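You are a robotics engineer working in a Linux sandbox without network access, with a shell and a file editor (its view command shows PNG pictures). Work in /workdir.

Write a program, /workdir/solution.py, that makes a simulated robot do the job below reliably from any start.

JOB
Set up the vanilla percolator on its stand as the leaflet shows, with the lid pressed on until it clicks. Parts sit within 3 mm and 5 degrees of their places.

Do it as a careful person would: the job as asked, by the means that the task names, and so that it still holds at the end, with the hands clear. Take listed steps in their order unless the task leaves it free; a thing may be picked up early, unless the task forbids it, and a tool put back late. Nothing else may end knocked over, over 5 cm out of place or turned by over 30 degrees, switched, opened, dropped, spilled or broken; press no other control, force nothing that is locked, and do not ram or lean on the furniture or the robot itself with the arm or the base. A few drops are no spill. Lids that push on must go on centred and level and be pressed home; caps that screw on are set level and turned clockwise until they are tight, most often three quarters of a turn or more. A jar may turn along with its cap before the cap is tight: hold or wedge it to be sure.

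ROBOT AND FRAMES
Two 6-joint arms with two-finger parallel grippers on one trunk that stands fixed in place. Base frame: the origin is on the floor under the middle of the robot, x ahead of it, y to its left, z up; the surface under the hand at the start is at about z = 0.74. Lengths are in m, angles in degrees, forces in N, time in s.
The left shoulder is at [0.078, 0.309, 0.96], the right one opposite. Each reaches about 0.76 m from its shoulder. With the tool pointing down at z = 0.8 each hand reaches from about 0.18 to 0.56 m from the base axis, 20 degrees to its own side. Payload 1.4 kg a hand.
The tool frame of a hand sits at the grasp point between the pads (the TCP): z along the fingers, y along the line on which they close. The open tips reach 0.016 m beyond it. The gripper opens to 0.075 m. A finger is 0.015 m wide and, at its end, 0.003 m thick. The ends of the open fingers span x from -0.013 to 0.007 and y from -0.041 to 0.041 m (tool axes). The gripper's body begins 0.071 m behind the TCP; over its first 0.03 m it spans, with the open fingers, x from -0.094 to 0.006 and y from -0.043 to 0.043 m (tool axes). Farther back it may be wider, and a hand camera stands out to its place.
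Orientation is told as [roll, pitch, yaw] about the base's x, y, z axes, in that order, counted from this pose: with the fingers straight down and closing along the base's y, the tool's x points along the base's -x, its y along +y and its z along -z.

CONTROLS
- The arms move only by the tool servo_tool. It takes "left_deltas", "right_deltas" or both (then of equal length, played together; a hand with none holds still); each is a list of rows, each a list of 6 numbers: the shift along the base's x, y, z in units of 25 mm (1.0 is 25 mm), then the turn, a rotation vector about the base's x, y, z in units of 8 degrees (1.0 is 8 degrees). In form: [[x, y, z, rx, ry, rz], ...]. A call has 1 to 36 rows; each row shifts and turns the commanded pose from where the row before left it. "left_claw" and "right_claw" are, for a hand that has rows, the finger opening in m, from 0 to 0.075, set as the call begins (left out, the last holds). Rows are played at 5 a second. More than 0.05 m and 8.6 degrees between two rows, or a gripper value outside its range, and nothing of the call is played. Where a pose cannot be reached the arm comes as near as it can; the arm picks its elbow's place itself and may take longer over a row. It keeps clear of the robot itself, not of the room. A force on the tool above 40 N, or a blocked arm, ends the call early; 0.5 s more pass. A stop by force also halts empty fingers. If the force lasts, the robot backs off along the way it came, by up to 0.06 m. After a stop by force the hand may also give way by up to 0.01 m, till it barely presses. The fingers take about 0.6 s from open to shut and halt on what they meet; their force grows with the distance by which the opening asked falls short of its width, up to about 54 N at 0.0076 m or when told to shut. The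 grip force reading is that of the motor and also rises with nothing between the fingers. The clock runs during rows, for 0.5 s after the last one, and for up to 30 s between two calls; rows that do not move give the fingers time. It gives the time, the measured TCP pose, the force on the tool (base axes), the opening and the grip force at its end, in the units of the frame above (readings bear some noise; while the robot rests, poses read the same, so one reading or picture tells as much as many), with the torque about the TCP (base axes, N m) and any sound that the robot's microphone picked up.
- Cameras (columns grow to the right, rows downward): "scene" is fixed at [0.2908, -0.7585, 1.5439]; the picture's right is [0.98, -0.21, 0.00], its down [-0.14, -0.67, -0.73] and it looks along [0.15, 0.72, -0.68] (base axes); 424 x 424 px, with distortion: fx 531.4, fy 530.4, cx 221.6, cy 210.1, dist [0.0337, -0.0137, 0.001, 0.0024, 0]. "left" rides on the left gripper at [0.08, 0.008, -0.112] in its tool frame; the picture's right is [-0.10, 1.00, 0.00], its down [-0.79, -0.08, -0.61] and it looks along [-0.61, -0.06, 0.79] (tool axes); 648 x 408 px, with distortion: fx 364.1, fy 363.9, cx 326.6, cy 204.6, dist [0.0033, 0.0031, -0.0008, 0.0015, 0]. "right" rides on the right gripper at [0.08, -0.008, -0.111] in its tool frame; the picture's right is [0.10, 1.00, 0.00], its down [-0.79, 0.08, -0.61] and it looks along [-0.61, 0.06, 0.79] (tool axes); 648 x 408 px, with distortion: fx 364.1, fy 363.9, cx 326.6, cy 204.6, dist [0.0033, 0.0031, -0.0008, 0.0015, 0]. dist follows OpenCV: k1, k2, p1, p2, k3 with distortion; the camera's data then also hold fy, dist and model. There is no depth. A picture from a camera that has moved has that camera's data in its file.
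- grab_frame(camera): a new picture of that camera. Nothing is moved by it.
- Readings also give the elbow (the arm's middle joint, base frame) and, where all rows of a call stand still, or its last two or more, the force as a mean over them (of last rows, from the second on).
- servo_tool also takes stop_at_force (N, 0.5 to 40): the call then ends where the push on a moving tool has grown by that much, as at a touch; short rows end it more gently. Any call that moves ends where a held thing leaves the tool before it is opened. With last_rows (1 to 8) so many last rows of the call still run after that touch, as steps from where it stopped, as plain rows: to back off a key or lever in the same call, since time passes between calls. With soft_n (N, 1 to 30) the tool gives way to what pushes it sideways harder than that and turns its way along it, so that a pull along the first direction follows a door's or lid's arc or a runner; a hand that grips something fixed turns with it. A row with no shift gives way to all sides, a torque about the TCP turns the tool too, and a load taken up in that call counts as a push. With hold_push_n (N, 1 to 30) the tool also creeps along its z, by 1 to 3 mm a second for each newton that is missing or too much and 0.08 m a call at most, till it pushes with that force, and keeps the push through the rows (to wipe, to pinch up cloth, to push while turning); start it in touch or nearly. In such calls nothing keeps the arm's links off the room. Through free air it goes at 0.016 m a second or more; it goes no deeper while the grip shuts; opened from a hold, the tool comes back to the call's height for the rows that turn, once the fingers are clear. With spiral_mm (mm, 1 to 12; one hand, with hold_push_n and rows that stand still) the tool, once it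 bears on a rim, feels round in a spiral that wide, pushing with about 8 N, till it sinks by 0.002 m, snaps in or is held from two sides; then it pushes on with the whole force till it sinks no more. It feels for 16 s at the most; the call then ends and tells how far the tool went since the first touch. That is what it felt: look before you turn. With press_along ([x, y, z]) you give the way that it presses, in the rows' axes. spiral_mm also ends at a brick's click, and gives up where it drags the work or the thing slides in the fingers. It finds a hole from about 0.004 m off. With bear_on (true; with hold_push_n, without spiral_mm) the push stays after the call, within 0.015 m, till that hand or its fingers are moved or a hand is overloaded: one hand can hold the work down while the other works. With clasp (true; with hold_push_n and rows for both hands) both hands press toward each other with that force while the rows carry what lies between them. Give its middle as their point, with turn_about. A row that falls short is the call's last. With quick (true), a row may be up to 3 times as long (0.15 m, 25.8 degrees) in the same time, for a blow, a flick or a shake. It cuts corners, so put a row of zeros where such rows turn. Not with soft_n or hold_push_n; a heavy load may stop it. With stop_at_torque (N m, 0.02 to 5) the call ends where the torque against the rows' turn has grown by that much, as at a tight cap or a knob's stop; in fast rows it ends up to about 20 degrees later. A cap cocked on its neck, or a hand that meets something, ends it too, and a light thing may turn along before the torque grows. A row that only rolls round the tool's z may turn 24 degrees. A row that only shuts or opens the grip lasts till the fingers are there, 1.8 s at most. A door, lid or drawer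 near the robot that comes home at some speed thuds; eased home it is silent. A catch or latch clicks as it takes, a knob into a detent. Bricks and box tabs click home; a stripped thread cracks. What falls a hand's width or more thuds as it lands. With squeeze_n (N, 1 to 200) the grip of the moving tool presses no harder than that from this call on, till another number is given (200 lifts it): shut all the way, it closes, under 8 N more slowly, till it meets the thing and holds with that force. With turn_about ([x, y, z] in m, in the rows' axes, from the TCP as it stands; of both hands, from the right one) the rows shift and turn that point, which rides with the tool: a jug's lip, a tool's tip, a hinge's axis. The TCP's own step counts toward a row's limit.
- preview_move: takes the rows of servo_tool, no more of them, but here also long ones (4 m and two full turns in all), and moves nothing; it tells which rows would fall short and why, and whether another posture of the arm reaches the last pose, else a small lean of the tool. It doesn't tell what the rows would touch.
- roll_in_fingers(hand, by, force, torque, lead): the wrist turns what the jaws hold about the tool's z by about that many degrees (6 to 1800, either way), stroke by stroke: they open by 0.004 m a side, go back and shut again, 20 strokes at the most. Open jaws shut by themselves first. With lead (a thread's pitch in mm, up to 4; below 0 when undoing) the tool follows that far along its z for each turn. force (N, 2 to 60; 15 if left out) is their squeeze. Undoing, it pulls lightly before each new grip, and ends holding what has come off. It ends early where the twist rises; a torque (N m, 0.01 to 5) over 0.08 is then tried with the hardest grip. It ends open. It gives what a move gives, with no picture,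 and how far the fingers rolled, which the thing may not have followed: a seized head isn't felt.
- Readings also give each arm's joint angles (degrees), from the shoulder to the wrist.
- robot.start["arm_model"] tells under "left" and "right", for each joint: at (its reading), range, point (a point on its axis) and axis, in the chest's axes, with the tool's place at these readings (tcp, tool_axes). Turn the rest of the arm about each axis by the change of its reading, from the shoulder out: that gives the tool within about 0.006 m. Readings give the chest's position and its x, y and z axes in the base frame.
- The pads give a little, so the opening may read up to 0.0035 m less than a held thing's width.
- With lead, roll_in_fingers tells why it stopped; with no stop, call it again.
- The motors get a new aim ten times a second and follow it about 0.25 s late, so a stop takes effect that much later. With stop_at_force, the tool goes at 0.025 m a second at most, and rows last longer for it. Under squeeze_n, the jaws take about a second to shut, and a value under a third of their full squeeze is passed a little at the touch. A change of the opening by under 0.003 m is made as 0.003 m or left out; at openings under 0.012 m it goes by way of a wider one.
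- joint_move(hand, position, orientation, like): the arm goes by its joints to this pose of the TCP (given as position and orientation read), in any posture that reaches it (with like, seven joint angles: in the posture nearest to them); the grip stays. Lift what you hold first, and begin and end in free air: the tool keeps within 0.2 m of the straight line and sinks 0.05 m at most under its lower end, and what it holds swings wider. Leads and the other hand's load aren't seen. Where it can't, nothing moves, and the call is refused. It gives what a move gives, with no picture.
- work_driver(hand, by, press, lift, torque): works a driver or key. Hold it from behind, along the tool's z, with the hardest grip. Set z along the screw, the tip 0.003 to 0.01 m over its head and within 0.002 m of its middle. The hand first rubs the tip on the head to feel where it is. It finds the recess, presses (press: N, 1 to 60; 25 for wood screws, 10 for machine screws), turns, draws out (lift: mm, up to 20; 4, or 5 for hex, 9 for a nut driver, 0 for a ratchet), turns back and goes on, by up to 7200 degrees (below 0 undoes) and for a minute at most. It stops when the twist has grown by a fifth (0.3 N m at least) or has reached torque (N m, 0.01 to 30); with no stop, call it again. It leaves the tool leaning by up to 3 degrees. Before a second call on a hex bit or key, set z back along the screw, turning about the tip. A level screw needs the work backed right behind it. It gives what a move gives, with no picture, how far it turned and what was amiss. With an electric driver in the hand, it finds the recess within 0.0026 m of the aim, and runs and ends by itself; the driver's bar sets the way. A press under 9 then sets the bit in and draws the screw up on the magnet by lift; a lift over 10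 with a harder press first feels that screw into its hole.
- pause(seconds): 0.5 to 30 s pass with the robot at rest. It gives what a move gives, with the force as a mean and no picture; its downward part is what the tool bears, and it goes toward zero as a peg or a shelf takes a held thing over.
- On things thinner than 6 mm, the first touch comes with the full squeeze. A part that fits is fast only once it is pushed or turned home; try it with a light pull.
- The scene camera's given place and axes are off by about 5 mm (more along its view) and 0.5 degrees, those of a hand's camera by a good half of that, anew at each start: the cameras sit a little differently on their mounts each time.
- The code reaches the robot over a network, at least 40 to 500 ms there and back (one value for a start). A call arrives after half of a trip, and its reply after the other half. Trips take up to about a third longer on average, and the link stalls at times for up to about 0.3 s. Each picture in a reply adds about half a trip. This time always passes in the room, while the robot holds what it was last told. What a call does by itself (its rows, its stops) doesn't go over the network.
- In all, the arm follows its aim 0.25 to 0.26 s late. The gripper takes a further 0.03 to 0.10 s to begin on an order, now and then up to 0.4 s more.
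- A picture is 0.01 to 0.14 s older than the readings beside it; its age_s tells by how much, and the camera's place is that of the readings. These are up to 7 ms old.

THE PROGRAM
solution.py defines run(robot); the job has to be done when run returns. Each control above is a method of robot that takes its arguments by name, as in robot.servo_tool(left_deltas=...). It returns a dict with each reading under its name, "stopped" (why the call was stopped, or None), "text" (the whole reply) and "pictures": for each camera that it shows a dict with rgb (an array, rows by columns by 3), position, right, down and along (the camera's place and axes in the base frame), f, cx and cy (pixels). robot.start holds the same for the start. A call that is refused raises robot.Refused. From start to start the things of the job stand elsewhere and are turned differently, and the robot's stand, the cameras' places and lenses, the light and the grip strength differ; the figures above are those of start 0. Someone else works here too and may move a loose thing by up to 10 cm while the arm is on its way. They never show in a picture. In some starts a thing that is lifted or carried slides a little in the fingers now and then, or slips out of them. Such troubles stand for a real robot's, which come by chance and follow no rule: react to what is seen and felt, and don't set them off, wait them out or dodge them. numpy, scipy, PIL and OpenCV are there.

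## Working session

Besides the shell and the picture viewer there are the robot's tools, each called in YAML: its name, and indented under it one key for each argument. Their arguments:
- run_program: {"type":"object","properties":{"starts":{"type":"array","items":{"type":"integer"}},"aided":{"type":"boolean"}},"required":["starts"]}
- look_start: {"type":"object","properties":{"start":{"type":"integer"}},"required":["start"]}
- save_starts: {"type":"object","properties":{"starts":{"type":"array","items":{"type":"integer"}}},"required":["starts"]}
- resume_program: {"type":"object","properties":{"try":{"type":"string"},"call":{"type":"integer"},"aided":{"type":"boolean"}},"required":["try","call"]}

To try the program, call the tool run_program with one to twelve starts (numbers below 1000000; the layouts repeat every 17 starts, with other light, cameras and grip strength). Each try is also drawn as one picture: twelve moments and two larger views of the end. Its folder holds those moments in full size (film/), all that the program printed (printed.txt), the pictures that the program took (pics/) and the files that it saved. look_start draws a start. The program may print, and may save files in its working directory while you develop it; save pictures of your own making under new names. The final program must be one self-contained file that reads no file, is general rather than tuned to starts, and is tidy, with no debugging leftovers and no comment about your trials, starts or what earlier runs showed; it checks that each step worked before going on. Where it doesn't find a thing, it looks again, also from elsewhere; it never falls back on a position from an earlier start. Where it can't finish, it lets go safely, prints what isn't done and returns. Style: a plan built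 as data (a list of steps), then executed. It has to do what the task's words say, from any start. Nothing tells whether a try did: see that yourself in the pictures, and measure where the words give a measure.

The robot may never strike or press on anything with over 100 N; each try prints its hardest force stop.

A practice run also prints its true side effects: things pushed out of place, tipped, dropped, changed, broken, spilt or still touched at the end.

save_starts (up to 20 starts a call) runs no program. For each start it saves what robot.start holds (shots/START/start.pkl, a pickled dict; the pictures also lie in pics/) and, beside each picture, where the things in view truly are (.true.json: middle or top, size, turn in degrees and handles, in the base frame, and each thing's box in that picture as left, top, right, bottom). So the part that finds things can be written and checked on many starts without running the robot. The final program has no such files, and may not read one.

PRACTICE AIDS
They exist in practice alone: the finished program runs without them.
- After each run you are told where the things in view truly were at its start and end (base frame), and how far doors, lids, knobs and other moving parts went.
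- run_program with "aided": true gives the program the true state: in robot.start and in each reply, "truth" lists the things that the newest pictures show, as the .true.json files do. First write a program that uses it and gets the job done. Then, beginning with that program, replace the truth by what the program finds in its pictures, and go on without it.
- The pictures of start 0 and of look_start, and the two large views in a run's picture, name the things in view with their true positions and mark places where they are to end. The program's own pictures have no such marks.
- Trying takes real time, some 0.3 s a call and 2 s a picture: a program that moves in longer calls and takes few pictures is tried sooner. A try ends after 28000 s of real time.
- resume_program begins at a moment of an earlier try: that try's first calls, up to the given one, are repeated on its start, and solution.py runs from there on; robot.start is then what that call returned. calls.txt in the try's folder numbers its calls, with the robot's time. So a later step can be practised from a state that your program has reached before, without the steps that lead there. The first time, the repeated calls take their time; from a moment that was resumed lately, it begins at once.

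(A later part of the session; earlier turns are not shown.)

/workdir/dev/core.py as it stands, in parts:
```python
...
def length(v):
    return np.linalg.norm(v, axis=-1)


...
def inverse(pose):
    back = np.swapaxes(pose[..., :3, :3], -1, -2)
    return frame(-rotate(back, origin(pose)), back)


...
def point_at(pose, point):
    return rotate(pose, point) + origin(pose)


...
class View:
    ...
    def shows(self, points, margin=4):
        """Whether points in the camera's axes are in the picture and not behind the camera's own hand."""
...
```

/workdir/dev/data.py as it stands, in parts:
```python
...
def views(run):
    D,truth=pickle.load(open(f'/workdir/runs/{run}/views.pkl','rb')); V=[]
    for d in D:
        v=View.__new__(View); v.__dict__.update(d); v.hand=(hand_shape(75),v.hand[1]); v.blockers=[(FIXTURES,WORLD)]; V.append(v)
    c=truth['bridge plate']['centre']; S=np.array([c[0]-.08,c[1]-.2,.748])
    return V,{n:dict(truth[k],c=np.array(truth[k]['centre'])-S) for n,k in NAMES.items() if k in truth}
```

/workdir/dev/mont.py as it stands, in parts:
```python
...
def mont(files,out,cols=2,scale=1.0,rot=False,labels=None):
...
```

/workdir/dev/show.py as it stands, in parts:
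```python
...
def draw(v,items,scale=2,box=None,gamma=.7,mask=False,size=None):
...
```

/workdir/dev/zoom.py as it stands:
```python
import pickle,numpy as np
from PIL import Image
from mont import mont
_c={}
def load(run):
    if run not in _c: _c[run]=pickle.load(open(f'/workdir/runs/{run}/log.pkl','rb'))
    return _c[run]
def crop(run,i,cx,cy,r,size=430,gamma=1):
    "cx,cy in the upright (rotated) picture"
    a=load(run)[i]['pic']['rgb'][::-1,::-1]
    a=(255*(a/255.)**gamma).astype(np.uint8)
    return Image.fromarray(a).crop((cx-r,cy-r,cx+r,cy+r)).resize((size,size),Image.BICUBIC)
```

```bash
cd /workdir && cat src/g_cell.py; for f in build.py dev/rec.py dev/x3.py dev/data.py dev/show.py dev/mont.py dev/t7.py dev/t8.py tab.py; do echo "--- $f"; cat $f; done
```

```text
# ---------------------------------------------------------------- moving and looking

HORIZON = 30 * MM
TRAVEL_GAP = 16 * MM
JOINT_ROOM = 3 * DEG
UNSEEN_THINGS = Shape(box((-260, 190), (-440, 440), (-8, 88)))
TRUNK = Shape(box((-300, 125), (-450, 450), (600, 900)))
WORLD = np.eye(4)


class Trouble(Exception):
    """A step went wrong in a way that a new attempt may mend."""


@dataclass
class Hold:
    """A part in a hand, with its pose in the tool's axes."""
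    name: str
    grip: np.ndarray
    width: float = 0.0


def other(side):
    return SIDES[1 - SIDES.index(side)]


def tool_pose(position, tilt, heading):
    """A tool that leans forward from fingers-down by tilt, toward the heading."""
    lean = turn(np.multiply.outer(tilt, [0, -1, 0]))
    return frame(position, spin(heading)[..., :3, :3] @ lean @ FINGERS_DOWN)


def stride(poses):
    """The lengths of the steps between poses, with turns counted at a hand's length."""
    twists = twist_between(poses[:-1], poses[1:])
    return np.maximum(length(twists[:, :3]), 0.25 * length(twists[:, 3:]))


class Cell:
    """The robot, and what is known of the things around it."""

    def __init__(self, robot):
        self.robot, self.reply, self.sounds = robot, robot.start, []
        self.chains = {side: Chain(robot.start, side) for side in SIDES}
        self.calibration = Calibration(self.chains, {
            side: inverse(self.reading(side)) @ camera_pose(robot.start["pictures"][side]) for side in SIDES})
        self.aims = {side: self.reading(side) for side in SIDES}
        self.trims = {side: np.zeros(6) for side in SIDES}
        self.holds = {side: None for side in SIDES}
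        self.places = {}
        self.finger_views = {side: [] for side in SIDES}

    # -- readings

    def reading(self, side):
        rotation = Rotation.from_euler("xyz", self.reply[side + "_orientation"], degrees=True).as_matrix()
        return frame(self.reply[side + "_position"], rotation @ FINGERS_DOWN)

    def tool(self, side):
        return self.calibration.tool(side, self.reading(side))

    def opening(self, side):
        return self.reply[side + "_grip_width"]

    def shoulder(self, side):
        return point_at(self.calibration.world_from_base(), self.chains[side].points[0])

    def posture(self, side, tools):
        """Joint angles for tool poses in the world, and their room to the limits."""
        return self.chains[side].solve(self.calibration.reading_for(side, tools))

    # -- clearance

    def obstacles(self, without=()):
        """Shapes with their poses and the extra distance to keep from each."""
        found = [(GROUND, WORLD, 0), (FIXTURES, WORLD, MM), (NEIGHBOURS, WORLD, 6 * MM),
                 (TRUNK, self.calibration.world_from_base(), 10 * MM)]
        found += [(SHAPES[name], pose, 2 * MM) for name, pose in self.places.items() if name not in without]
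        held = [hold.name for hold in self.holds.values() if hold]
        if any(name not in self.places and name not in held for name in SHAPES):
            found.append((UNSEEN_THINGS, WORLD, 0))
        return found

    def arm_balls(self, side, angles, tools):
        """Centres and radii of balls that enclose the arm; the first five cover its links."""
        chain = self.chains[side]
        joints = point_at(self.calibration.world_from_base() @ chain.links(angles), chain.points)
        elbow, wrist, swivel = joints[..., 2, :], joints[..., 3, :], joints[..., 4, :]
        links = np.stack([elbow + share * (wrist - elbow) for share in (0, 0.35, 0.7, 1)] + [swivel], -2)
        hand = np.array([(0, 0, -5, 50), (-20, 0, -45, 70), (-44, 45, -85, 62), (-44, -45, -85, 62),
                         (-44, 0, -160, 55), (40, 0, -122, 20), (84, 0, -117, 26)]) * MM
        return np.concatenate([links, apply(tools, hand[:, :3])], -2), np.r_[np.full(5, 0.05), hand[:, 3]]

    def clearance(self, side, tools, opening, hold=None, without=(), angles=None, alone=False):
        """For each tool pose, the least distance of the arm and its load from everything else."""
        angles = self.posture(side, tools)[0] if angles is None else angles
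        points, margins = hand_cloud(round(opening / MM))
        if hold:
            load = apply(hold.grip, SHAPES[hold.name].cloud[::2])
            points, margins = np.vstack([points, load]), np.r_[margins, np.zeros(len(load))]
        balls, radii = self.arm_balls(side, angles, tools)
        cloud = np.concatenate([apply(tools, points), balls[:, :5]], 1)
        margins, least = np.r_[margins, radii[:5]], np.full(len(tools), HORIZON)
        for shape, pose, keep in self.obstacles(without):
            near = length(cloud - point_at(pose, shape.middle)) < shape.radius + HORIZON + keep + margins
            gaps = np.full(near.shape, 1.0)
            needs = np.broadcast_to(margins + keep, near.shape)[near]
            gaps[near] = shape.distance(apply(inverse(pose), cloud[near]), HORIZON + needs) - needs
            least = np.minimum(least, gaps.min(1))
        if not alone:
            mate = other(side)
            others, sizes = self.arm_balls(mate, self.chains[mate].solve(self.reading(mate))[0], self.tool(mate))
            gaps = length(balls[:, :, None] - others) - radii[:, None] - sizes
            least = np.minimum(least, gaps.min((1, 2)) - 10 * MM)
        return least

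    # -- motion

    def play(self, side, aims, opening=None, **options):
        """Sends the arm through commanded poses. Tells whether all of them were played."""
        aims = np.concatenate([[self.aims[side]], aims])
        turns = turn_vector(aims[1:, :3, :3] @ np.swapaxes(aims[:-1, :3, :3], 1, 2))
        rows = np.c_[np.diff(origin(aims), axis=0) / 0.025, turns / (8 * DEG)]
        if opening is not None:
            options[side + "_claw"] = float(np.clip(opening, 0, OPEN))
        for first in range(0, len(rows), 36):
            self.reply = self.robot.servo_tool(**{side + "_deltas": rows[first:first + 36].tolist()}, **options)
            self.sounds += [line for line in self.reply["text"].lower().splitlines() if "sound" in line]
            if self.reply["stopped"] or any("out of reach" in key for key in self.reply):
                self.aims[side], self.trims[side] = self.reading(side), np.zeros(6)
                return False
        self.aims[side] = aims[-1]
        return True

    def aim_for(self, side, tool):
        """The command for a tool pose, with the correction that was found for the arm's lag."""
        reading, trim = self.calibration.reading_for(side, tool), self.trims[side]
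        return frame(origin(reading) + trim[:3], turn(trim[3:]) @ reading[..., :3, :3])

    def glide(self, side, goal, step=8 * MM, rows=2, **options):
        """Moves the tool in a straight line."""
        ends = np.array([self.aims[side], self.aim_for(side, goal)])
        rows = max(rows, math.ceil(stride(ends)[0] / step))
        return self.play(side, between(*ends, np.arange(1, rows + 1) / rows), **options)

    def miss(self, side, goal, point=(0, 0, 0)):
        """The shift of a point of the tool and the turn that are still missing, in the world's axes."""
        tool = self.tool(side)
        return np.r_[point_at(goal, point) - point_at(tool, point), turn_vector(goal[:3, :3] @ tool[:3, :3].T)]

    def settle(self, side, goal, across=1.2 * MM, up=2 * MM, point=(0, 0, 0), tries=5):
        """Corrects the command till the readings say that a point of the tool is at its goal."""
        for _ in range(tries):
            miss = self.miss(side, goal, point)
            if length(miss[:2]) < across and abs(miss[2]) < up and length(miss[3:]) < DEG:
                return True
            trim = self.trims[side] + self.miss(side, goal) * [0.8, 0.8, 1, 0.7, 0.7, 0.7]
            limit = np.repeat([20 * MM, 4 * DEG], 3)
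            self.trims[side] = np.clip(trim, -limit, limit)
            self.glide(side, goal, rows=3)
        return False

    def grip(self, side, opening, **options):
        self.play(side, [self.aims[side]] * 4, opening, **options)
        return self.opening(side)

    def route(self, side, goal):
        """Joint angles along a free way to the goal, or None."""
        chain, hold, opening = self.chains[side], self.holds[side], self.opening(side)
        ends = np.array([self.tool(side), goal])
        (first, last), room = self.posture(side, ends)
        if room[1] < 0:
            return None
        end_gaps = np.minimum(self.clearance(side, ends, opening, hold) - MM, TRAVEL_GAP)

        def shortfall(stops):
            counts = [2 + int(abs(b - a).max() / (2.5 * DEG)) for a, b in zip(stops, stops[1:])]
            angles = np.vstack([np.linspace(a, b, count) for a, b, count in zip(stops, stops[1:], counts)])
            tools = self.calibration.tool(side, chain.pose(angles))
            way = np.r_[0, np.cumsum(stride(tools))]
            needed = np.minimum(np.minimum(end_gaps[0] + 0.15 * way, end_gaps[1] + 0.15 * (way[-1] - way)), TRAVEL_GAP)
            return (needed - self.clearance(side, tools, opening, hold, angles=angles)).max(), angles

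        def detours():
            yield []
            inward = unit((self.shoulder(side) - origin(ends)) * [1, 1, 0])
            low = origin(ends)[:, 2]
            for rise in np.arange(0, 0.22, 0.03):
                for pulls in [(0, 0), (0.05, 0), (0, 0.05), (0.05, 0.05), (0.12, 0.12)]:
                    lifts = np.outer(low.max() + rise - low, UP)
                    stops, room = self.posture(side, shifted(ends, lifts + inward * np.array(pulls)[:, None]))
                    if room.min() > JOINT_ROOM:
                        yield list(stops)
            random = np.random.default_rng(0)
            for size in np.linspace(8, 35, 150) * DEG:
                stops = np.array([first, last]) + size * (random.normal(size=(2, 6)) * 0.6 - [0, 1, 0, 0, 0, 0])
                if (stops > chain.limits[:, 0] + JOINT_ROOM).all() and (stops < chain.limits[:, 1] - JOINT_ROOM).all() \
                        and chain.solve(chain.pose(stops))[1].min() > JOINT_ROOM:
                    yield list(stops)

        best = (7 * MM, None)
        for stops in detours():
            best = min(best, shortfall([first, *stops, last]), key=lambda found: found[0])
            if best[0] <= 0:
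                break
        return best[1]

    def travel(self, side, goal, opening=None):
        """Takes the tool to a pose on a free way, starting and ending gently."""
        angles = self.route(side, goal)
        if angles is None:
            raise Trouble(f"the {side} hand has no free way")
        chain = self.chains[side]
        way = np.r_[0, np.cumsum(stride(chain.pose(angles)) + 1e-9)]
        step = 14 * MM if self.holds[side] else 22 * MM
        count = 3 + int(way[-1] / step)
        pace = np.minimum(np.minimum(np.arange(1, count + 1), np.arange(count, 0, -1)), 3)
        marks = np.cumsum(pace) / pace.sum() * way[-1]
        aims = chain.pose(np.stack([np.interp(marks, way, column) for column in angles.T], 1))
        offset = twist_between(chain.pose(angles[0]), self.aims[side])
        aims = nudged(aims, np.outer(np.maximum(1 - np.arange(1, count + 1) / min(count, 8), 0), offset))
        self.trims[side] = np.zeros(6)
        if not self.play(side, np.concatenate([aims, aims[-1:]]), opening):
            raise Trouble(f"the {side} hand was stopped on its way")

    def park(self, side):
        """Draws a hand back to its own side, above everything."""
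        sense = 1 if side == "left" else -1
        goal = self.calibration.world_from_base() @ tool_pose([0.3, sense * 0.33, 0.96], 10 * DEG, 0)
        if length(origin(goal) - origin(self.tool(side))) > 0.02:
            self.travel(side, goal)

    # -- pictures

    def blockers(self, side):
        """What may stand between a hand's camera and the things that it looks at."""
        mate = other(side)
        found = [(FIXTURES, WORLD), (hand_shape(round(self.opening(mate) / MM)), self.tool(mate))]
        found += [(SHAPES[hold.name], self.tool(hand) @ hold.grip) for hand, hold in self.holds.items() if hold]
        return found + [(SHAPES[name], pose) for name, pose in self.places.items()]

    def look(self, side):
        """A new picture, placed in the world by the arm's readings and by what it shows of the rig."""
        calibration, opening = self.calibration, self.opening(side)
        picture = self.robot.grab_frame(camera=side)["pictures"][side]
        if not self.holds[side] and opening > 0.06 and len(self.finger_views[side]) < 4:
            self.finger_views[side].append((picture, opening))
            pictures, openings = zip(*self.finger_views[side])
            calibration.tools[side] = sight_fingers([View(item) for item in pictures], openings,
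                                                    inverse(calibration.mounts[side])).pose
        view = View(picture)
        reading = view.reading @ inverse(calibration.mounts[side])
        view.side, view.hand = side, (hand_shape(round(opening / MM)), calibration.tools[side])
        view.blockers = self.blockers(side)
        view.pose, view.doubt = calibration.expect(side, reading)
        fit = sight_rig(view)
        if fit:
            calibration.learn(side, reading, fit.cameras[0], fit.knowledge[0])
            view.pose = fit.cameras[0]
            view.doubt = np.linalg.inv(np.linalg.inv(view.doubt) + fit.knowledge[0]) + spread(0.1, 0.02)
        view.placed = bool(fit) or len(calibration.records[side]) > 2
        view.cached.clear()
        return view

    def vantage(self, side, point, distance, elevation, apart=(), subject=None, heading=None, dip=12 * DEG):
        """A free tool pose from which the camera sees a point, preferably not along the given directions."""
        outward = point - self.shoulder(side)
        outward = math.atan2(outward[1], outward[0])
        heading = outward if heading is None else heading
        headings, elevations, distances = (grid.ravel() for grid in np.meshgrid(
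            outward + np.arange(-100, 101, 12.5) * DEG, elevation + np.arange(-24, 25, 8) * DEG,
            distance * np.array([0.85, 1, 1.2, 1.45])))
        rays = rotate(spin(headings), np.c_[np.cos(elevations), 0 * elevations, -np.sin(elevations)])
        mount = inverse(self.calibration.tools[side])
        lean = angle_between(axis_of(mount), UP)
        tools = tool_pose([0, 0, 0], 90 * DEG - elevations + dip - lean, headings)
        tools = shifted(tools, point - rays * distances[:, None] - origin(tools @ mount))
        angles, room = self.posture(side, tools)
        costs = (wrapped(headings - heading) / (70 * DEG)) ** 2 + ((elevations - elevation) / (22 * DEG)) ** 2 \
            + (np.log(distances / distance) / 0.3) ** 2 + 9 * (room < JOINT_ROOM) * 100
        for direction in apart:
            costs += 4 * np.maximum(0, 1 - angle_between(rays, direction) / (55 * DEG))
        order = np.argsort(costs)[:(room > JOINT_ROOM).sum()]
        found = []
        for batch in np.array_split(order, 1 + len(order) // 25):
            gaps = self.clearance(side, tools[batch], self.opening(side), self.holds[side], angles=angles[batch]) \
                if len(batch) else np.zeros(0)
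            found += list(batch[gaps > TRAVEL_GAP])
            if len(found) >= (30 if subject else 1):
                break
        if not found:
            return None
        if subject:
            shape, pose, blockers = subject
            for index in found:
                eye = origin(tools[index] @ mount)
                points = apply(pose, shape.edges(point_at(inverse(pose), eye))[0][::3])
                hidden = np.any([solid.hides(apply(inverse(place), points), point_at(inverse(place), eye))
                                 for solid, place in blockers], 0)
                costs[index] += 8 * hidden.mean()
        return tools[min(found, key=lambda index: costs[index])]
--- build.py
"""python3 build.py [tail]: concatenates src/*.py into dev/core.py, and into solution.py (with a dev tail if one is named)"""
import glob,sys
text='\n\n'.join(open(f).read() for f in sorted(glob.glob('/workdir/src/*.py')))
open('/workdir/dev/core.py','w').write(text)
if len(sys.argv)>1:
    open('/workdir/solution.py','w').write(text if sys.argv[1]=='final' else text+'\n\n'+''.join(open(f'/workdir/dev/{t}.py').read()+'\n' for t in sys.argv[1:]))
--- dev/rec.py
import pickle,time,sys,traceback
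class Recorder:
    "logs every reply, so that a try can be replayed offline"
    def __init__(s,robot):
        s.r=robot; s.start=robot.start; s.Refused=robot.Refused; s.f=open('rec.pkl','wb'); s.put('start',{},robot.start); s.n=0; s.truth={}; s.note(robot.start)
    def put(s,name,k,r): pickle.dump((name,k,r),s.f); s.f.flush()
    def note(s,r):
        for t in r.get('truth') or []: s.truth[t['name']]=dict(t,call=s.n)
    def __getattr__(s,name):
        def call(**k):
            s.n+=1; r=getattr(s.r,name)(**k); s.put(name,k,r); s.note(r); return r
        return call
--- dev/x3.py
def run(robot):
    robot=Recorder(robot); c=Cell(robot); V=[]; t0=time.time()
    for side in('right','left'):
        s=1 if side=='left' else -1
        for k,(p,d,el) in enumerate([((0,0,20),.36,48),((-140,s*110,20),.29,70),((-140,s*320,20),.29,70),((-30,s*230,20),.31,55),((70,s*320,10),.31,48),((90,s*70,10),.3,45)]):
            T=c.vantage(side,np.array(p)*MM,d,el*DEG)
            if T is None: print('no vantage',side,p); continue
            c.travel(side,T); v=c.look(side); V.append(v)
            if not v.placed: print('unplaced',side,k)
        c.park(side)
    for v in V: v.blockers=[]; v.hand=(None,v.hand[1])
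    pickle.dump(([v.__dict__ for v in V],robot.truth),open('views.pkl','wb')); print({h:len(r) for h,r in c.calibration.records.items()},round(time.time()-t0),round(time.process_time()),__import__('resource').getrusage(0).ru_maxrss//1000)
--- dev/data.py
from show import *; import pickle,glob
NAMES={'beaker':'receiving beaker','plate':'bridge plate','body':'percolator body','sieve':'stemmed sieve','basket':'vanilla basket','disc':'spreader disc','lid':'percolator lid'}
def views(run):
    D,truth=pickle.load(open(f'/workdir/runs/{run}/views.pkl','rb')); V=[]
    for d in D:
        v=View.__new__(View); v.__dict__.update(d); v.hand=(hand_shape(75),v.hand[1]); v.blockers=[(FIXTURES,WORLD)]; V.append(v)
    c=truth['bridge plate']['centre']; S=np.array([c[0]-.08,c[1]-.2,.748])
    return V,{n:dict(truth[k],c=np.array(truth[k]['centre'])-S) for n,k in NAMES.items() if k in truth}
--- dev/show.py
from core import *
from mont import mont
def draw(v,items,scale=2,box=None,gamma=.7,mask=False,size=None):
    "items: (shape,pose[,colour]); box: (world point, radius m)"
    im=(255*(v.rgb/255.)**gamma).astype(np.uint8)
    if mask: im=im.copy(); im[v.open_area()==0]//=2
    im=cv2.resize(im,None,fx=scale,fy=scale,interpolation=cv2.INTER_CUBIC)
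    for it in items:
        P,_,_=v.outline(it[0],it[1],v.pose)
        for u in v.project(apply(inverse(v.pose)@it[1],P)): cv2.circle(im,tuple(((u+.5)*scale-.5).round().astype(int)),1,it[2] if len(it)>2 else (255,0,0),-1)
    if box is not None:
        C=point_at(inverse(v.pose),box[0]); u=np.clip(v.project(C),0,v.size-1); r=int(np.clip(box[1]/max(C[2],.03)*v.focal[0]*scale,8,600))
        im=cv2.getRectSubPix(im,(2*r,2*r),(float(u[0]*scale),float(u[1]*scale)))
    if size: im=cv2.resize(im,(size,size*im.shape[0]//im.shape[1]),interpolation=cv2.INTER_AREA)
    return np.ascontiguousarray(im[::-1,::-1])
--- dev/mont.py
import sys
from PIL import Image, ImageDraw
def mont(files,out,cols=2,scale=1.0,rot=False,labels=None):
    ims=[f if isinstance(f,Image.Image) else (Image.open(f).convert('RGB') if isinstance(f,str) else Image.fromarray(f)) for f in files]
    if rot: ims=[i.rotate(180) for i in ims]
    if scale!=1: ims=[i.resize((int(i.width*scale),int(i.height*scale)),Image.LANCZOS) for i in ims]
    w=max(i.width for i in ims); h=max(i.height for i in ims)
    rows=(len(ims)+cols-1)//cols
    W=Image.new('RGB',(w*cols,h*rows))
    for k,i in enumerate(ims):
        W.paste(i,(w*(k%cols),h*(k//cols)))
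        t=labels[k] if labels else (files[k].split('/')[-1] if isinstance(files[k],str) else str(k))
        ImageDraw.Draw(W).text((w*(k%cols)+3,h*(k//cols)+2),str(t),fill=(255,255,0))
    W.save(out)
if __name__=='__main__':
    mont(sys.argv[4:],sys.argv[1],int(sys.argv[2]),float(sys.argv[3]))
--- dev/t7.py
from data import *; import sys,time
for run in sys.argv[1:]:
    V,T=views(run); print(run); [v.explain(RIG,WORLD) for v in V]
    for n in SHAPES:
        t=time.time(); F=candidates(n,V,taken=[(FIXTURES,WORLD)]); o=[]
        for f in F[:4]:
            e=length(middle_of(n,f.pose)-T[n]['c'])*1e3; o.append('%s%3.0fmm t%3.0f q%.2f m%4.0f c%.1f'%('*' if e<4 else ' ',e,angle_between(axis_of(f.pose),UP)/DEG,f.quality,f.matched.sum(),f.cover.sum()))
        print(' %-6s t%2d %.1fs'%(n,T[n]['tilt'],time.time()-t),' |'.join(o))
--- dev/t8.py
from data import *; import sys,time
np.set_printoptions(precision=2,suppress=True,linewidth=200)
V,T=views('010_start38')
for n in ('plate','disc','beaker'):
    pl=busy_places(n,V,WORK_AREA,[(FIXTURES,WORLD)]); print(n,length(pl-T[n]['c'][:2]).min())
    P=frame(T[n]['c']-SHAPES[n].middle)[None]; F=candidates(n,V,taken=[(FIXTURES,WORLD)])
    for r in(9,3): print(np.array([weigh(n,P,[v],r)[0] for v in V]),'\n',np.array([weigh(n,F[0].pose[None],[v],r)[0] for v in V]),origin(F[0].pose)*1e3)
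v=V[1]; M=v.edge_maps(9).astype(np.float32)
mont([v.rgb[::2,::2],np.clip(v.edge_layers().astype(np.float32).max(0)*255,0,255).astype(np.uint8),np.clip(M[0]*255+60,0,255).astype(np.uint8),np.clip(M[6]*255+60,0,255).astype(np.uint8),np.clip(v.variety()*2000,0,255).astype(np.uint8)],'../pics/m.png',3)
--- tab.py
import json,pickle,sys,glob,os
names=['percolator board','percolator stand','receiving beaker','bridge plate','percolator body','stemmed sieve','vanilla basket','spreader disc','percolator lid']
S=sorted(int(os.path.basename(p)) for p in glob.glob('shots/*'))
A={}
for i in S:
    T={}
    for c in ['scene','left','right']:
        for t in json.load(open(f'shots/{i}/pics/000_{c}.true.json'))['things']: T.setdefault(t['name'],t)
    A[i]=T
for n in names:
    print('==',n)
    for i in S:
        t=A[i].get(n); b=A[i].get('bridge plate')
        if t: print('  ',i,t['centre'],t['yaw'],t['tilt'], {k:v for k,v in t.items() if k not in('name','centre','size','yaw','tilt','box','foot_top_z')})
print(set(n for T in A.values() for n in T))
```

```bash
cd /workdir && python3 build.py rec x3 && cd dev && export OMP_NUM_THREADS=1 OPENBLAS_NUM_THREADS=1 && python3 t6.py 005_start4 2>&1 | tail -15 && python3 - <<'E'
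from data import *
V,T=views('010_start38')
mont([draw(v,[],1) for v in V],'../pics/m.png',3,0.8)
E
```

```text
24 right q 0.81 n 559 s 2 t 0.04 innov [ 0.21  0.1  -0.08  0.03  0.07 -0.12] vs sfm [-0.04  0.03  0.16 -0.01  0.   -0.01]
26 right none
30 right q 0.73 n 127 s 1 t 0.03 innov [-0.65 -0.26 -0.25  0.01 -0.07  0.01] vs sfm [-0.39 -0.5   0.68 -0.13  0.09 -0.13]
35 left q 0.82 n 651 s 1 t 0.49 innov [-4.9   1.28  4.12 -0.24  0.07 -1.77] vs sfm [-0.72  0.76 -0.46  0.03  0.1   0.1 ]
36 left q 0.83 n 513 s 7 t 0.25 innov [ 4.65 -5.96 -2.71  0.26  0.08 -0.06] vs sfm [-0.41  0.38 -0.24  0.07  0.09 -0.07]
37 left q 0.86 n 518 s 0 t 0.20 innov [-0.5  -0.39 -0.06  0.02 -0.09 -0.03] vs sfm [-0.1  -0.28  0.16 -0.04  0.02  0.  ]
38 left q 0.84 n 523 s 4 t 0.05 innov [-1.54  0.06  0.14 -0.03 -0.17  0.14] vs sfm [-0.17  0.21 -0.14  0.05  0.04 -0.03]
42 left q 0.79 n 272 s 2 t 0.03 innov [ 0.51 -0.35 -0.36 -0.05  0.06 -0.03] vs sfm [-0.27  0.44  0.06  0.07  0.05  0.03]
44 left none
48 left q 0.80 n 401 s 3 t 0.04 innov [-0.56  0.33  0.47 -0.   -0.16  0.12] vs sfm [ 0.37  0.46 -0.02  0.06 -0.04 -0.  ]
54 left q 0.63 n 113 s 2 t 0.03 innov [-0.24  0.46  0.1  -0.12 -0.05  0.06] vs sfm [ 2.28  3.36 -0.82  0.68 -0.54 -0.3 ]
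60 left q 0.75 n 403 s 0 t 0.04 innov [-0.02  0.06  0.14 -0.06 -0.04  0.  ] vs sfm [-0.75  0.36 -0.08  0.05  0.11  0.05]
[ 0.52 -0.09  0.75] [ 0.51 -0.09  0.75]
cup (20, 32, 16.5) [-50.05 245.27  -0.  ] 0.7013375875216072
ped (14, 7) [  70.69 -140.08    0.  ] 0.6160168809878516
```

View /workdir/pics/m.png

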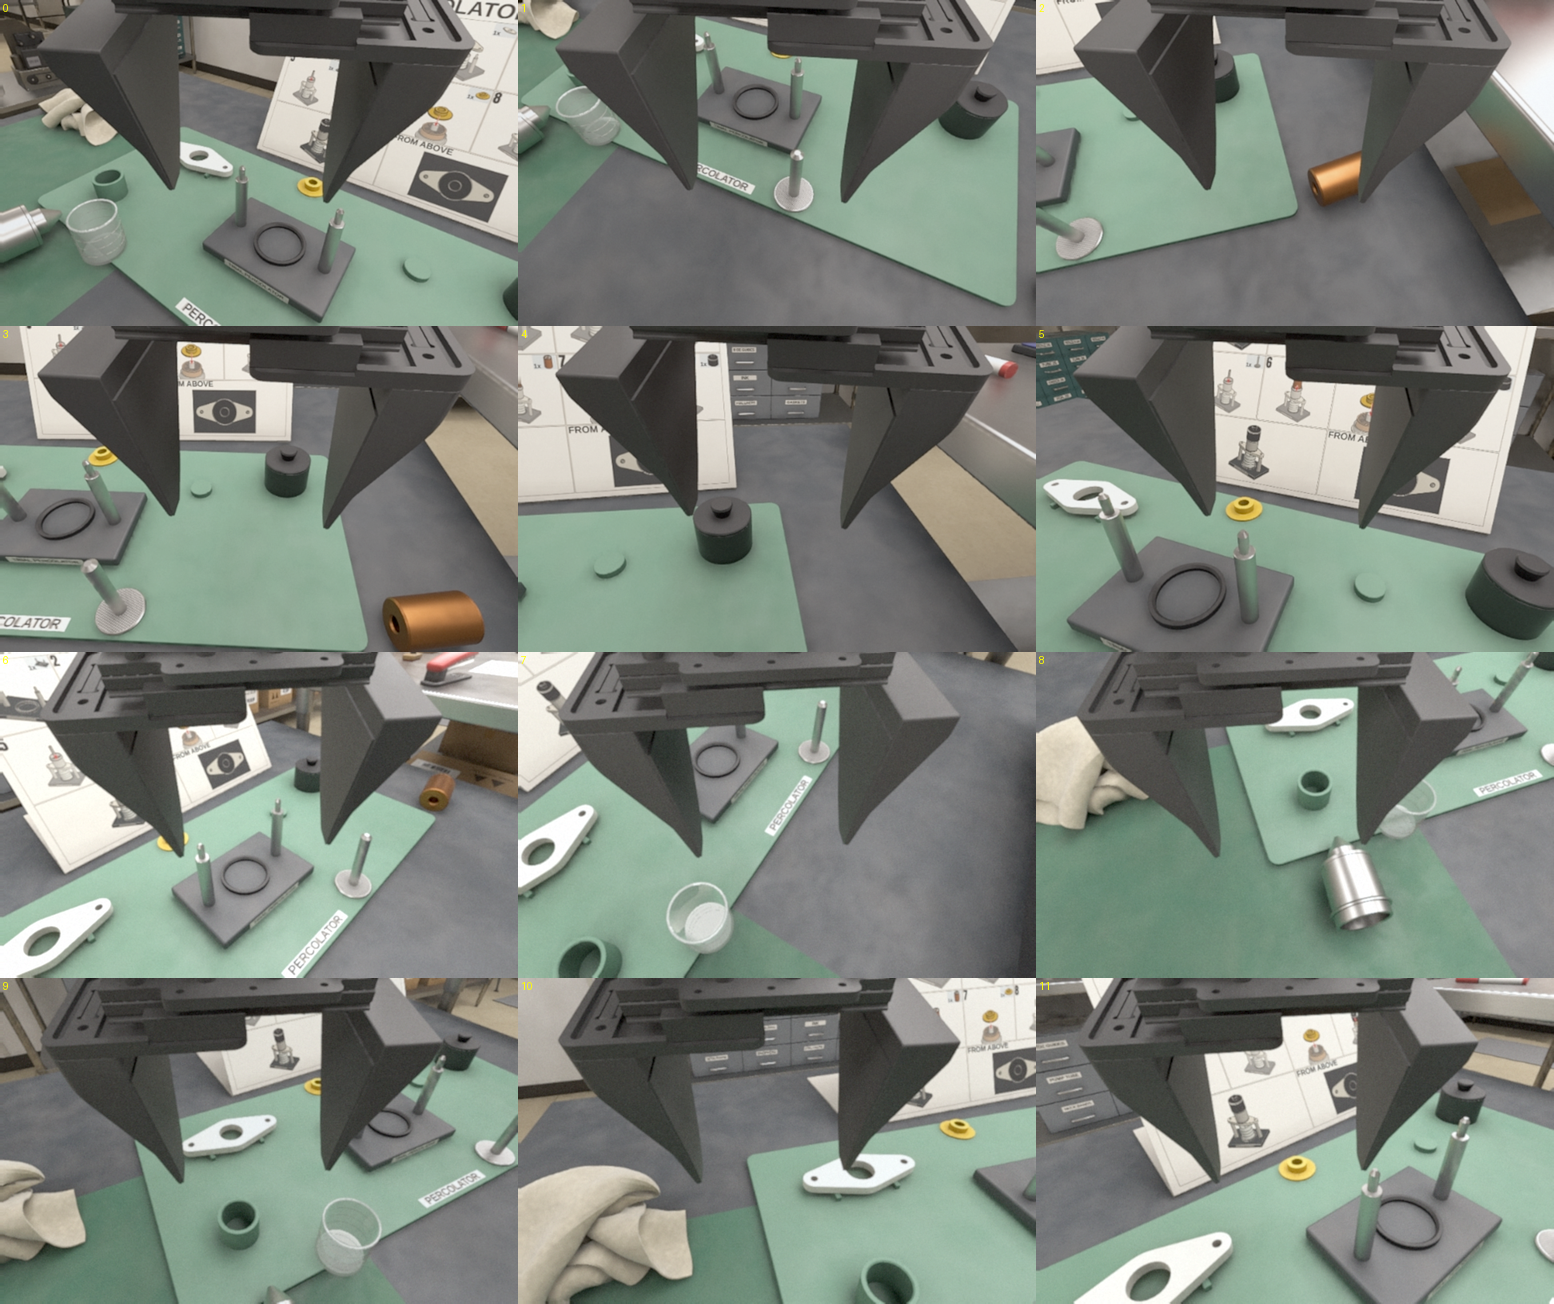

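run_program:
  starts: [43,44,45,46,47,49,50]
  aided: true

```text
start 43: the program ran to its end; ended at 58 s after 26 calls; force stops 0; side effects: none; picture: runs/011_start43/film.png
truly, at the start (base frame, m): receiving beaker middle [0.482, 0.062, 0.776], turned -166.0 degrees; bridge plate middle [0.59, 0.11, 0.76], turned -90.0 degrees; percolator body middle [0.358, 0.218, 0.785], turned -131.0 degrees; stemmed sieve middle [0.374, -0.087, 0.786], turned -3.0 degrees; vanilla basket middle [0.48, -0.296, 0.78], turned -19.0 degrees; spreader disc middle [0.612, -0.205, 0.754], turned -15.0 degrees; percolator lid middle [0.608, -0.364, 0.776], turned 73.0 degrees; tape dispenser middle [0.3, -0.65, 0.936], turned 90.0 degrees; stapler middle [0.51, -0.66, 0.916], turned 80.0 degrees; stapler arm middle [0.51, -0.659, 0.941], turned to -0.0 degrees (shut 0.0, open 9.0); cheesecloth middle [0.58, 0.409, 0.768], its own corners [[0.564, 0.39, 0.749], [0.523, 0.301, 0.744], [0.556, 0.473, 0.77], [0.62, 0.557, 0.741]], 21% lying open
truly, at the end (base frame, m): receiving beaker middle [0.482, 0.062, 0.776], turned -166.0 degrees; bridge plate middle [0.59, 0.11, 0.76], turned -90.0 degrees; percolator body middle [0.358, 0.218, 0.785], turned -131.0 degrees; stemmed sieve middle [0.374, -0.087, 0.786], turned -3.0 degrees; vanilla basket middle [0.48, -0.296, 0.78], turned -19.0 degrees; spreader disc middle [0.612, -0.205, 0.754], turned -15.0 degrees; percolator lid middle [0.608, -0.364, 0.776], turned 73.0 degrees; cheesecloth middle [0.58, 0.409, 0.768], its own corners [[0.564, 0.39, 0.749], [0.523, 0.301, 0.744], [0.556, 0.473, 0.77], [0.62, 0.557, 0.741]], 21% lying open; stapler middle [0.51, -0.66, 0.916], turned 80.0 degrees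; percolator stand middle [0.51, -0.09, 0.799], turned -90.0 degrees; stapler arm middle [0.51, -0.659, 0.941], turned to -0.0 degrees (shut 0.0, open 9.0); percolator board middle [0.53, -0.09, 0.76], turned -90.0 degrees
truly, parts that move: stapler arm turns from 0 (shut) to 9 (open) degrees: -0 at the start, -0 to -0 on the way, -0 at the end
{'left': 6, 'right': 6} 51 7 201

start 44: the program ran to its end; ended at 63 s after 26 calls; force stops 0; side effects: none; picture: runs/011_start44/film.png
truly, at the start (base frame, m): receiving beaker middle [0.489, 0.046, 0.776], turned -90.0 degrees; bridge plate middle [0.59, 0.06, 0.76], turned -90.0 degrees; percolator body middle [0.426, 0.258, 0.767], turned 167.0 degrees; stemmed sieve middle [0.423, -0.306, 0.789], turned -140.0 degrees; vanilla basket middle [0.413, -0.397, 0.78], turned 80.0 degrees; spreader disc middle [0.621, -0.273, 0.754], turned 71.0 degrees; percolator lid middle [0.618, -0.419, 0.776], turned 123.0 degrees; tape dispenser middle [0.3, -0.7, 0.936], turned 90.0 degrees; cheesecloth middle [0.58, 0.359, 0.768], its own corners [[0.564, 0.34, 0.749], [0.523, 0.251, 0.744], [0.556, 0.423, 0.77], [0.62, 0.507, 0.741]], 21% lying open; stapler middle [0.51, -0.71, 0.916], turned 80.0 degrees; stapler arm middle [0.51, -0.709, 0.941], turned to -0.0 degrees (shut 0.0, open 9.0)
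truly, at the end (base frame, m): receiving beaker middle [0.489, 0.046, 0.776], turned -90.0 degrees; bridge plate middle [0.59, 0.06, 0.76], turned -90.0 degrees; percolator body middle [0.426, 0.258, 0.767], turned 167.0 degrees; stemmed sieve middle [0.423, -0.306, 0.789], turned -140.0 degrees; vanilla basket middle [0.413, -0.397, 0.78], turned 80.0 degrees; spreader disc middle [0.621, -0.273, 0.754], turned 71.0 degrees; percolator lid middle [0.618, -0.419, 0.776], turned 123.0 degrees; cheesecloth middle [0.58, 0.359, 0.768], its own corners [[0.564, 0.34, 0.749], [0.523, 0.251, 0.744], [0.556, 0.423, 0.77], [0.62, 0.507, 0.741]], 21% lying open; percolator stand middle [0.51, -0.14, 0.799], turned -90.0 degrees; percolator board middle [0.53, -0.14, 0.76], turned -90.0 degrees; stapler middle [0.51, -0.71, 0.916], turned 80.0 degrees; stapler arm middle [0.51, -0.709, 0.941], turned to -0.0 degrees (shut 0.0, open 9.0)
truly, parts that move: stapler arm turns from 0 (shut) to 9 (open) degrees: -0 at the start, -0 to -0 on the way, -0 at the end
{'left': 6, 'right': 6} 53 7 210

start 45: the program ran to its end; ended at 57 s after 26 calls; force stops 0; side effects: none; picture: runs/011_start45/film.png
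truly, at the start (base frame, m): receiving beaker middle [0.528, 0.245, 0.773], turned 101.0 degrees; bridge plate middle [0.59, 0.11, 0.76], turned -90.0 degrees; percolator body middle [0.407, 0.095, 0.793], turned 179.0 degrees; stemmed sieve middle [0.374, -0.124, 0.786], turned 15.0 degrees; vanilla basket middle [0.413, -0.407, 0.78], turned 41.0 degrees; spreader disc middle [0.637, -0.1, 0.754], turned -178.0 degrees; percolator lid middle [0.6, -0.31, 0.776], turned 2.0 degrees; percolator stand middle [0.51, -0.09, 0.799], turned -90.0 degrees; percolator board middle [0.53, -0.09, 0.76], turned -90.0 degrees; cheesecloth middle [0.58, 0.409, 0.768], its own corners [[0.564, 0.39, 0.749], [0.523, 0.301, 0.744], [0.556, 0.473, 0.77], [0.62, 0.557, 0.741]], 21% lying open; tape dispenser middle [0.3, -0.65, 0.936], turned 90.0 degrees
truly, at the end (base frame, m): bridge plate middle [0.59, 0.11, 0.76], turned -90.0 degrees; percolator body middle [0.407, 0.095, 0.793], turned 179.0 degrees; stemmed sieve middle [0.374, -0.124, 0.786], turned 15.0 degrees; vanilla basket middle [0.413, -0.407, 0.78], turned 41.0 degrees; spreader disc middle [0.637, -0.1, 0.754], turned -178.0 degrees; percolator lid middle [0.6, -0.31, 0.776], turned 2.0 degrees; tape dispenser middle [0.3, -0.65, 0.936], turned 90.0 degrees; cheesecloth middle [0.58, 0.409, 0.768], its own corners [[0.564, 0.39, 0.749], [0.523, 0.301, 0.744], [0.556, 0.473, 0.77], [0.62, 0.557, 0.741]], 21% lying open; percolator stand middle [0.51, -0.09, 0.799], turned -90.0 degrees; stapler middle [0.51, -0.66, 0.916], turned 80.0 degrees; percolator board middle [0.53, -0.09, 0.76], turned -90.0 degrees; stapler arm middle [0.51, -0.659, 0.941], turned to -0.0 degrees (shut 0.0, open 9.0)
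truly, parts that move: stapler arm turns from 0 (shut) to 9 (open) degrees: -0 at the start, -0 to -0 on the way, -0 at the end
{'left': 6, 'right': 6} 49 7 202

start 46: the program ran to its end; ended at 58 s after 26 calls; force stops 0; side effects: none; picture: runs/011_start46/film.png
truly, at the start (base frame, m): receiving beaker middle [0.375, -0.003, 0.773], turned 139.0 degrees; bridge plate middle [0.59, 0.06, 0.76], turned -90.0 degrees; percolator body middle [0.404, 0.112, 0.793], turned -115.0 degrees; stemmed sieve middle [0.366, -0.22, 0.781], turned 121.0 degrees; vanilla basket middle [0.46, -0.352, 0.78], turned -114.0 degrees; spreader disc middle [0.531, -0.254, 0.754], turned 9.0 degrees; percolator lid middle [0.604, -0.373, 0.776], turned -147.0 degrees; tape dispenser middle [0.3, -0.7, 0.936], turned 90.0 degrees; cheesecloth middle [0.58, 0.359, 0.768], its own corners [[0.564, 0.34, 0.749], [0.523, 0.251, 0.744], [0.556, 0.423, 0.77], [0.62, 0.507, 0.741]], 21% lying open; stapler middle [0.51, -0.71, 0.916], turned 80.0 degrees
truly, at the end (base frame, m): receiving beaker middle [0.375, -0.003, 0.773], turned 139.0 degrees; bridge plate middle [0.59, 0.06, 0.76], turned -90.0 degrees; percolator body middle [0.404, 0.112, 0.793], turned -115.0 degrees; stemmed sieve middle [0.366, -0.22, 0.781], turned 121.0 degrees; vanilla basket middle [0.46, -0.352, 0.78], turned -114.0 degrees; spreader disc middle [0.531, -0.254, 0.754], turned 9.0 degrees; percolator lid middle [0.604, -0.373, 0.776], turned -147.0 degrees; cheesecloth middle [0.58, 0.359, 0.768], its own corners [[0.564, 0.34, 0.749], [0.523, 0.251, 0.744], [0.556, 0.423, 0.77], [0.62, 0.507, 0.741]], 21% lying open; percolator stand middle [0.51, -0.14, 0.799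], turned -90.0 degrees; percolator board middle [0.53, -0.14, 0.76], turned -90.0 degrees
{'left': 6, 'right': 6} 50 7 198

start 47: the program ran to its end; ended at 52 s after 26 calls; force stops 0; side effects: none; picture: runs/011_start47/film.png
truly, at the start (base frame, m): receiving beaker middle [0.456, 0.294, 0.773], turned -32.0 degrees; bridge plate middle [0.59, 0.16, 0.76], turned -90.0 degrees; percolator body middle [0.445, 0.136, 0.793], turned -57.0 degrees; stemmed sieve middle [0.407, 0.044, 0.789], turned 153.0 degrees; vanilla basket middle [0.434, -0.404, 0.761], turned -4.0 degrees; spreader disc middle [0.507, -0.162, 0.754], turned -116.0 degrees; percolator lid middle [0.601, -0.326, 0.776], turned -159.0 degrees; cheesecloth middle [0.58, 0.459, 0.768], its own corners [[0.564, 0.44, 0.749], [0.523, 0.351, 0.744], [0.556, 0.523, 0.77], [0.62, 0.607, 0.741]], 21% lying open; percolator stand middle [0.51, -0.04, 0.799], turned -90.0 degrees; percolator board middle [0.53, -0.04, 0.76], turned -90.0 degrees; tape dispenser middle [0.3, -0.6, 0.936], turned 90.0 degrees
truly, at the end (base frame, m): receiving beaker middle [0.456, 0.294, 0.773], turned -32.0 degrees; bridge plate middle [0.59, 0.16, 0.76], turned -90.0 degrees; percolator body middle [0.52, 0.116, 0.778], turned -72.0 degrees; stemmed sieve middle [0.407, 0.044, 0.789], turned 153.0 degrees; vanilla basket middle [0.434, -0.404, 0.761], turned -4.0 degrees; spreader disc middle [0.507, -0.162, 0.754], turned -116.0 degrees; percolator lid middle [0.601, -0.326, 0.776], turned -159.0 degrees; tape dispenser middle [0.3, -0.6, 0.936], turned 90.0 degrees; stapler middle [0.51, -0.61, 0.916], turned 80.0 degrees; stapler arm middle [0.51, -0.609, 0.941], turned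 to -0.0 degrees (shut 0.0, open 9.0); cheesecloth middle [0.58, 0.459, 0.768], its own corners [[0.564, 0.44, 0.749], [0.523, 0.351, 0.744], [0.556, 0.523, 0.77], [0.62, 0.607, 0.741]], 21% lying open; percolator stand middle [0.51, -0.04, 0.799], turned -90.0 degrees; percolator board middle [0.53, -0.04, 0.76], turned -90.0 degrees
truly, parts that move: stapler arm turns from 0 (shut) to 9 (open) degrees: -0 at the start, -0 to -0 on the way, -0 at the end
{'left': 6, 'right': 6} 49 7 202

start 49: the program ran to its end; ended at 54 s after 26 calls; force stops 0; side effects: none; picture: runs/011_start49/film.png
truly, at the start (base frame, m): receiving beaker middle [0.438, 0.068, 0.776], turned 76.0 degrees; bridge plate middle [0.59, 0.11, 0.76], turned -90.0 degrees; percolator body middle [0.406, 0.193, 0.793], turned -173.0 degrees; stemmed sieve middle [0.477, -0.21, 0.789], turned 76.0 degrees; vanilla basket middle [0.515, -0.288, 0.78], turned 5.0 degrees; spreader disc middle [0.656, -0.155, 0.754], turned -95.0 degrees; percolator lid middle [0.44, -0.428, 0.774], turned -171.0 degrees; tape dispenser middle [0.3, -0.65, 0.936], turned 90.0 degrees; stapler arm middle [0.51, -0.659, 0.941], turned to -0.0 degrees (shut 0.0, open 9.0); stapler middle [0.51, -0.66, 0.916], turned 80.0 degrees; cheesecloth middle [0.58, 0.409, 0.768], its own corners [[0.564, 0.39, 0.749], [0.523, 0.301, 0.744], [0.556, 0.473, 0.77], [0.62, 0.557, 0.741]], 21% lying open
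truly, at the end (base frame, m): receiving beaker middle [0.438, 0.068, 0.776], turned 76.0 degrees; bridge plate middle [0.59, 0.11, 0.76], turned -90.0 degrees; stemmed sieve middle [0.477, -0.21, 0.789], turned 76.0 degrees; vanilla basket middle [0.515, -0.288, 0.78], turned 5.0 degrees; spreader disc middle [0.656, -0.155, 0.754], turned -95.0 degrees; percolator lid middle [0.44, -0.428, 0.774], turned -171.0 degrees; tape dispenser middle [0.3, -0.65, 0.936], turned 90.0 degrees; cheesecloth middle [0.58, 0.409, 0.768], its own corners [[0.564, 0.39, 0.749], [0.523, 0.301, 0.744], [0.556, 0.473, 0.77], [0.62, 0.557, 0.741]], 21% lying open; percolator stand middle [0.51, -0.09, 0.799], turned -90.0 degrees; stapler middle [0.51, -0.66, 0.916], turned 80.0 degrees; stapler arm middle [0.51, -0.659, 0.941], turned to -0.0 degrees (shut 0.0, open 9.0); percolator board middle [0.53, -0.09, 0.76], turned -90.0 degrees
truly, parts that move: stapler arm turns from 0 (shut) to 9 (open) degrees: -0 at the start, -0 to -0 on the way, -0 at the end
{'left': 6, 'right': 6} 49 7 199

start 50: the program ran to its end; ended at 53 s after 26 calls; force stops 0; side effects: none; picture: runs/011_start50/film.png
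truly, at the start (base frame, m): receiving beaker middle [0.431, 0.073, 0.776], turned 150.0 degrees; bridge plate middle [0.59, 0.11, 0.76], turned -90.0 degrees; percolator body middle [0.499, 0.218, 0.793], turned -142.0 degrees; stemmed sieve middle [0.439, -0.228, 0.789], turned -111.0 degrees; vanilla basket middle [0.445, -0.397, 0.78], turned 47.0 degrees; spreader disc middle [0.605, -0.028, 0.754], turned -99.0 degrees; percolator lid middle [0.626, -0.262, 0.776], turned -144.0 degrees; percolator stand middle [0.51, -0.09, 0.799], turned -90.0 degrees; percolator board middle [0.53, -0.09, 0.76], turned -90.0 degrees; cheesecloth middle [0.58, 0.409, 0.768], its own corners [[0.564, 0.39, 0.749], [0.523, 0.301, 0.744], [0.556, 0.473, 0.77], [0.62, 0.557, 0.741]], 21% lying open; tape dispenser middle [0.3, -0.65, 0.936], turned 90.0 degrees
truly, at the end (base frame, m): receiving beaker middle [0.431, 0.073, 0.776], turned 150.0 degrees; bridge plate middle [0.59, 0.11, 0.76], turned -90.0 degrees; percolator body middle [0.499, 0.218, 0.793], turned -142.0 degrees; stemmed sieve middle [0.439, -0.228, 0.789], turned -111.0 degrees; vanilla basket middle [0.445, -0.397, 0.78], turned 47.0 degrees; spreader disc middle [0.605, -0.028, 0.754], turned -99.0 degrees; percolator lid middle [0.626, -0.262, 0.776], turned -144.0 degrees; tape dispenser middle [0.3, -0.65, 0.936], turned 90.0 degrees; cheesecloth middle [0.58, 0.409, 0.768], its own corners [[0.564, 0.39, 0.749], [0.523, 0.301, 0.744], [0.556, 0.473, 0.77], [0.62, 0.557, 0.741]], 21% lying open; percolator stand middle [0.51, -0.09, 0.799], turned -90.0 degrees; stapler middle [0.51, -0.66, 0.916], turned 80.0 degrees; percolator board middle [0.53, -0.09, 0.76], turned -90.0 degrees; stapler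 arm middle [0.51, -0.659, 0.941], turned to -0.0 degrees (shut 0.0, open 9.0)
truly, parts that move: stapler arm turns from 0 (shut) to 9 (open) degrees: -0 at the start, -0 to -0 on the way, -0 at the end
{'left': 6, 'right': 6} 49 7 199
```

```bash
cd /workdir/dev && export OMP_NUM_THREADS=1 OPENBLAS_NUM_THREADS=1 && cat > t9.py <<'E'
from data import *; import sys,os
np.set_printoptions(precision=2,suppress=True,linewidth=200)
runs=sorted(os.path.basename(os.path.dirname(p)) for p in glob.glob('/workdir/runs/01[01]*/views.pkl'))
tiles=[];lab=[]
for run in runs:
    V,T=views(run); row=[]
    for n in ('disc','basket','lid','plate','body','sieve','beaker'):
        c=T[n]['c']; best=None
        for v in V:
            C=point_at(inverse(v.pose),c); P=C+np.array([[0,0,0],[.02,0,0],[-.02,0,0],[0,.02,0],[0,-.02,0]])
            if v.shows(P).all() and (best is None or length(C)<best[0]): best=(length(C),v)
        if best is None: tiles.append(np.zeros((96,96,3),np.uint8)); lab.append(''); continue
        tiles.append(draw(best[1],[],1,(c,.05),1,size=96)); lab.append(run[-2:] if n=='disc' else '')
mont(tiles,'../pics/m.png',14,labels=lab)
E
python3 t9.py
```

```text
(no output)
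```

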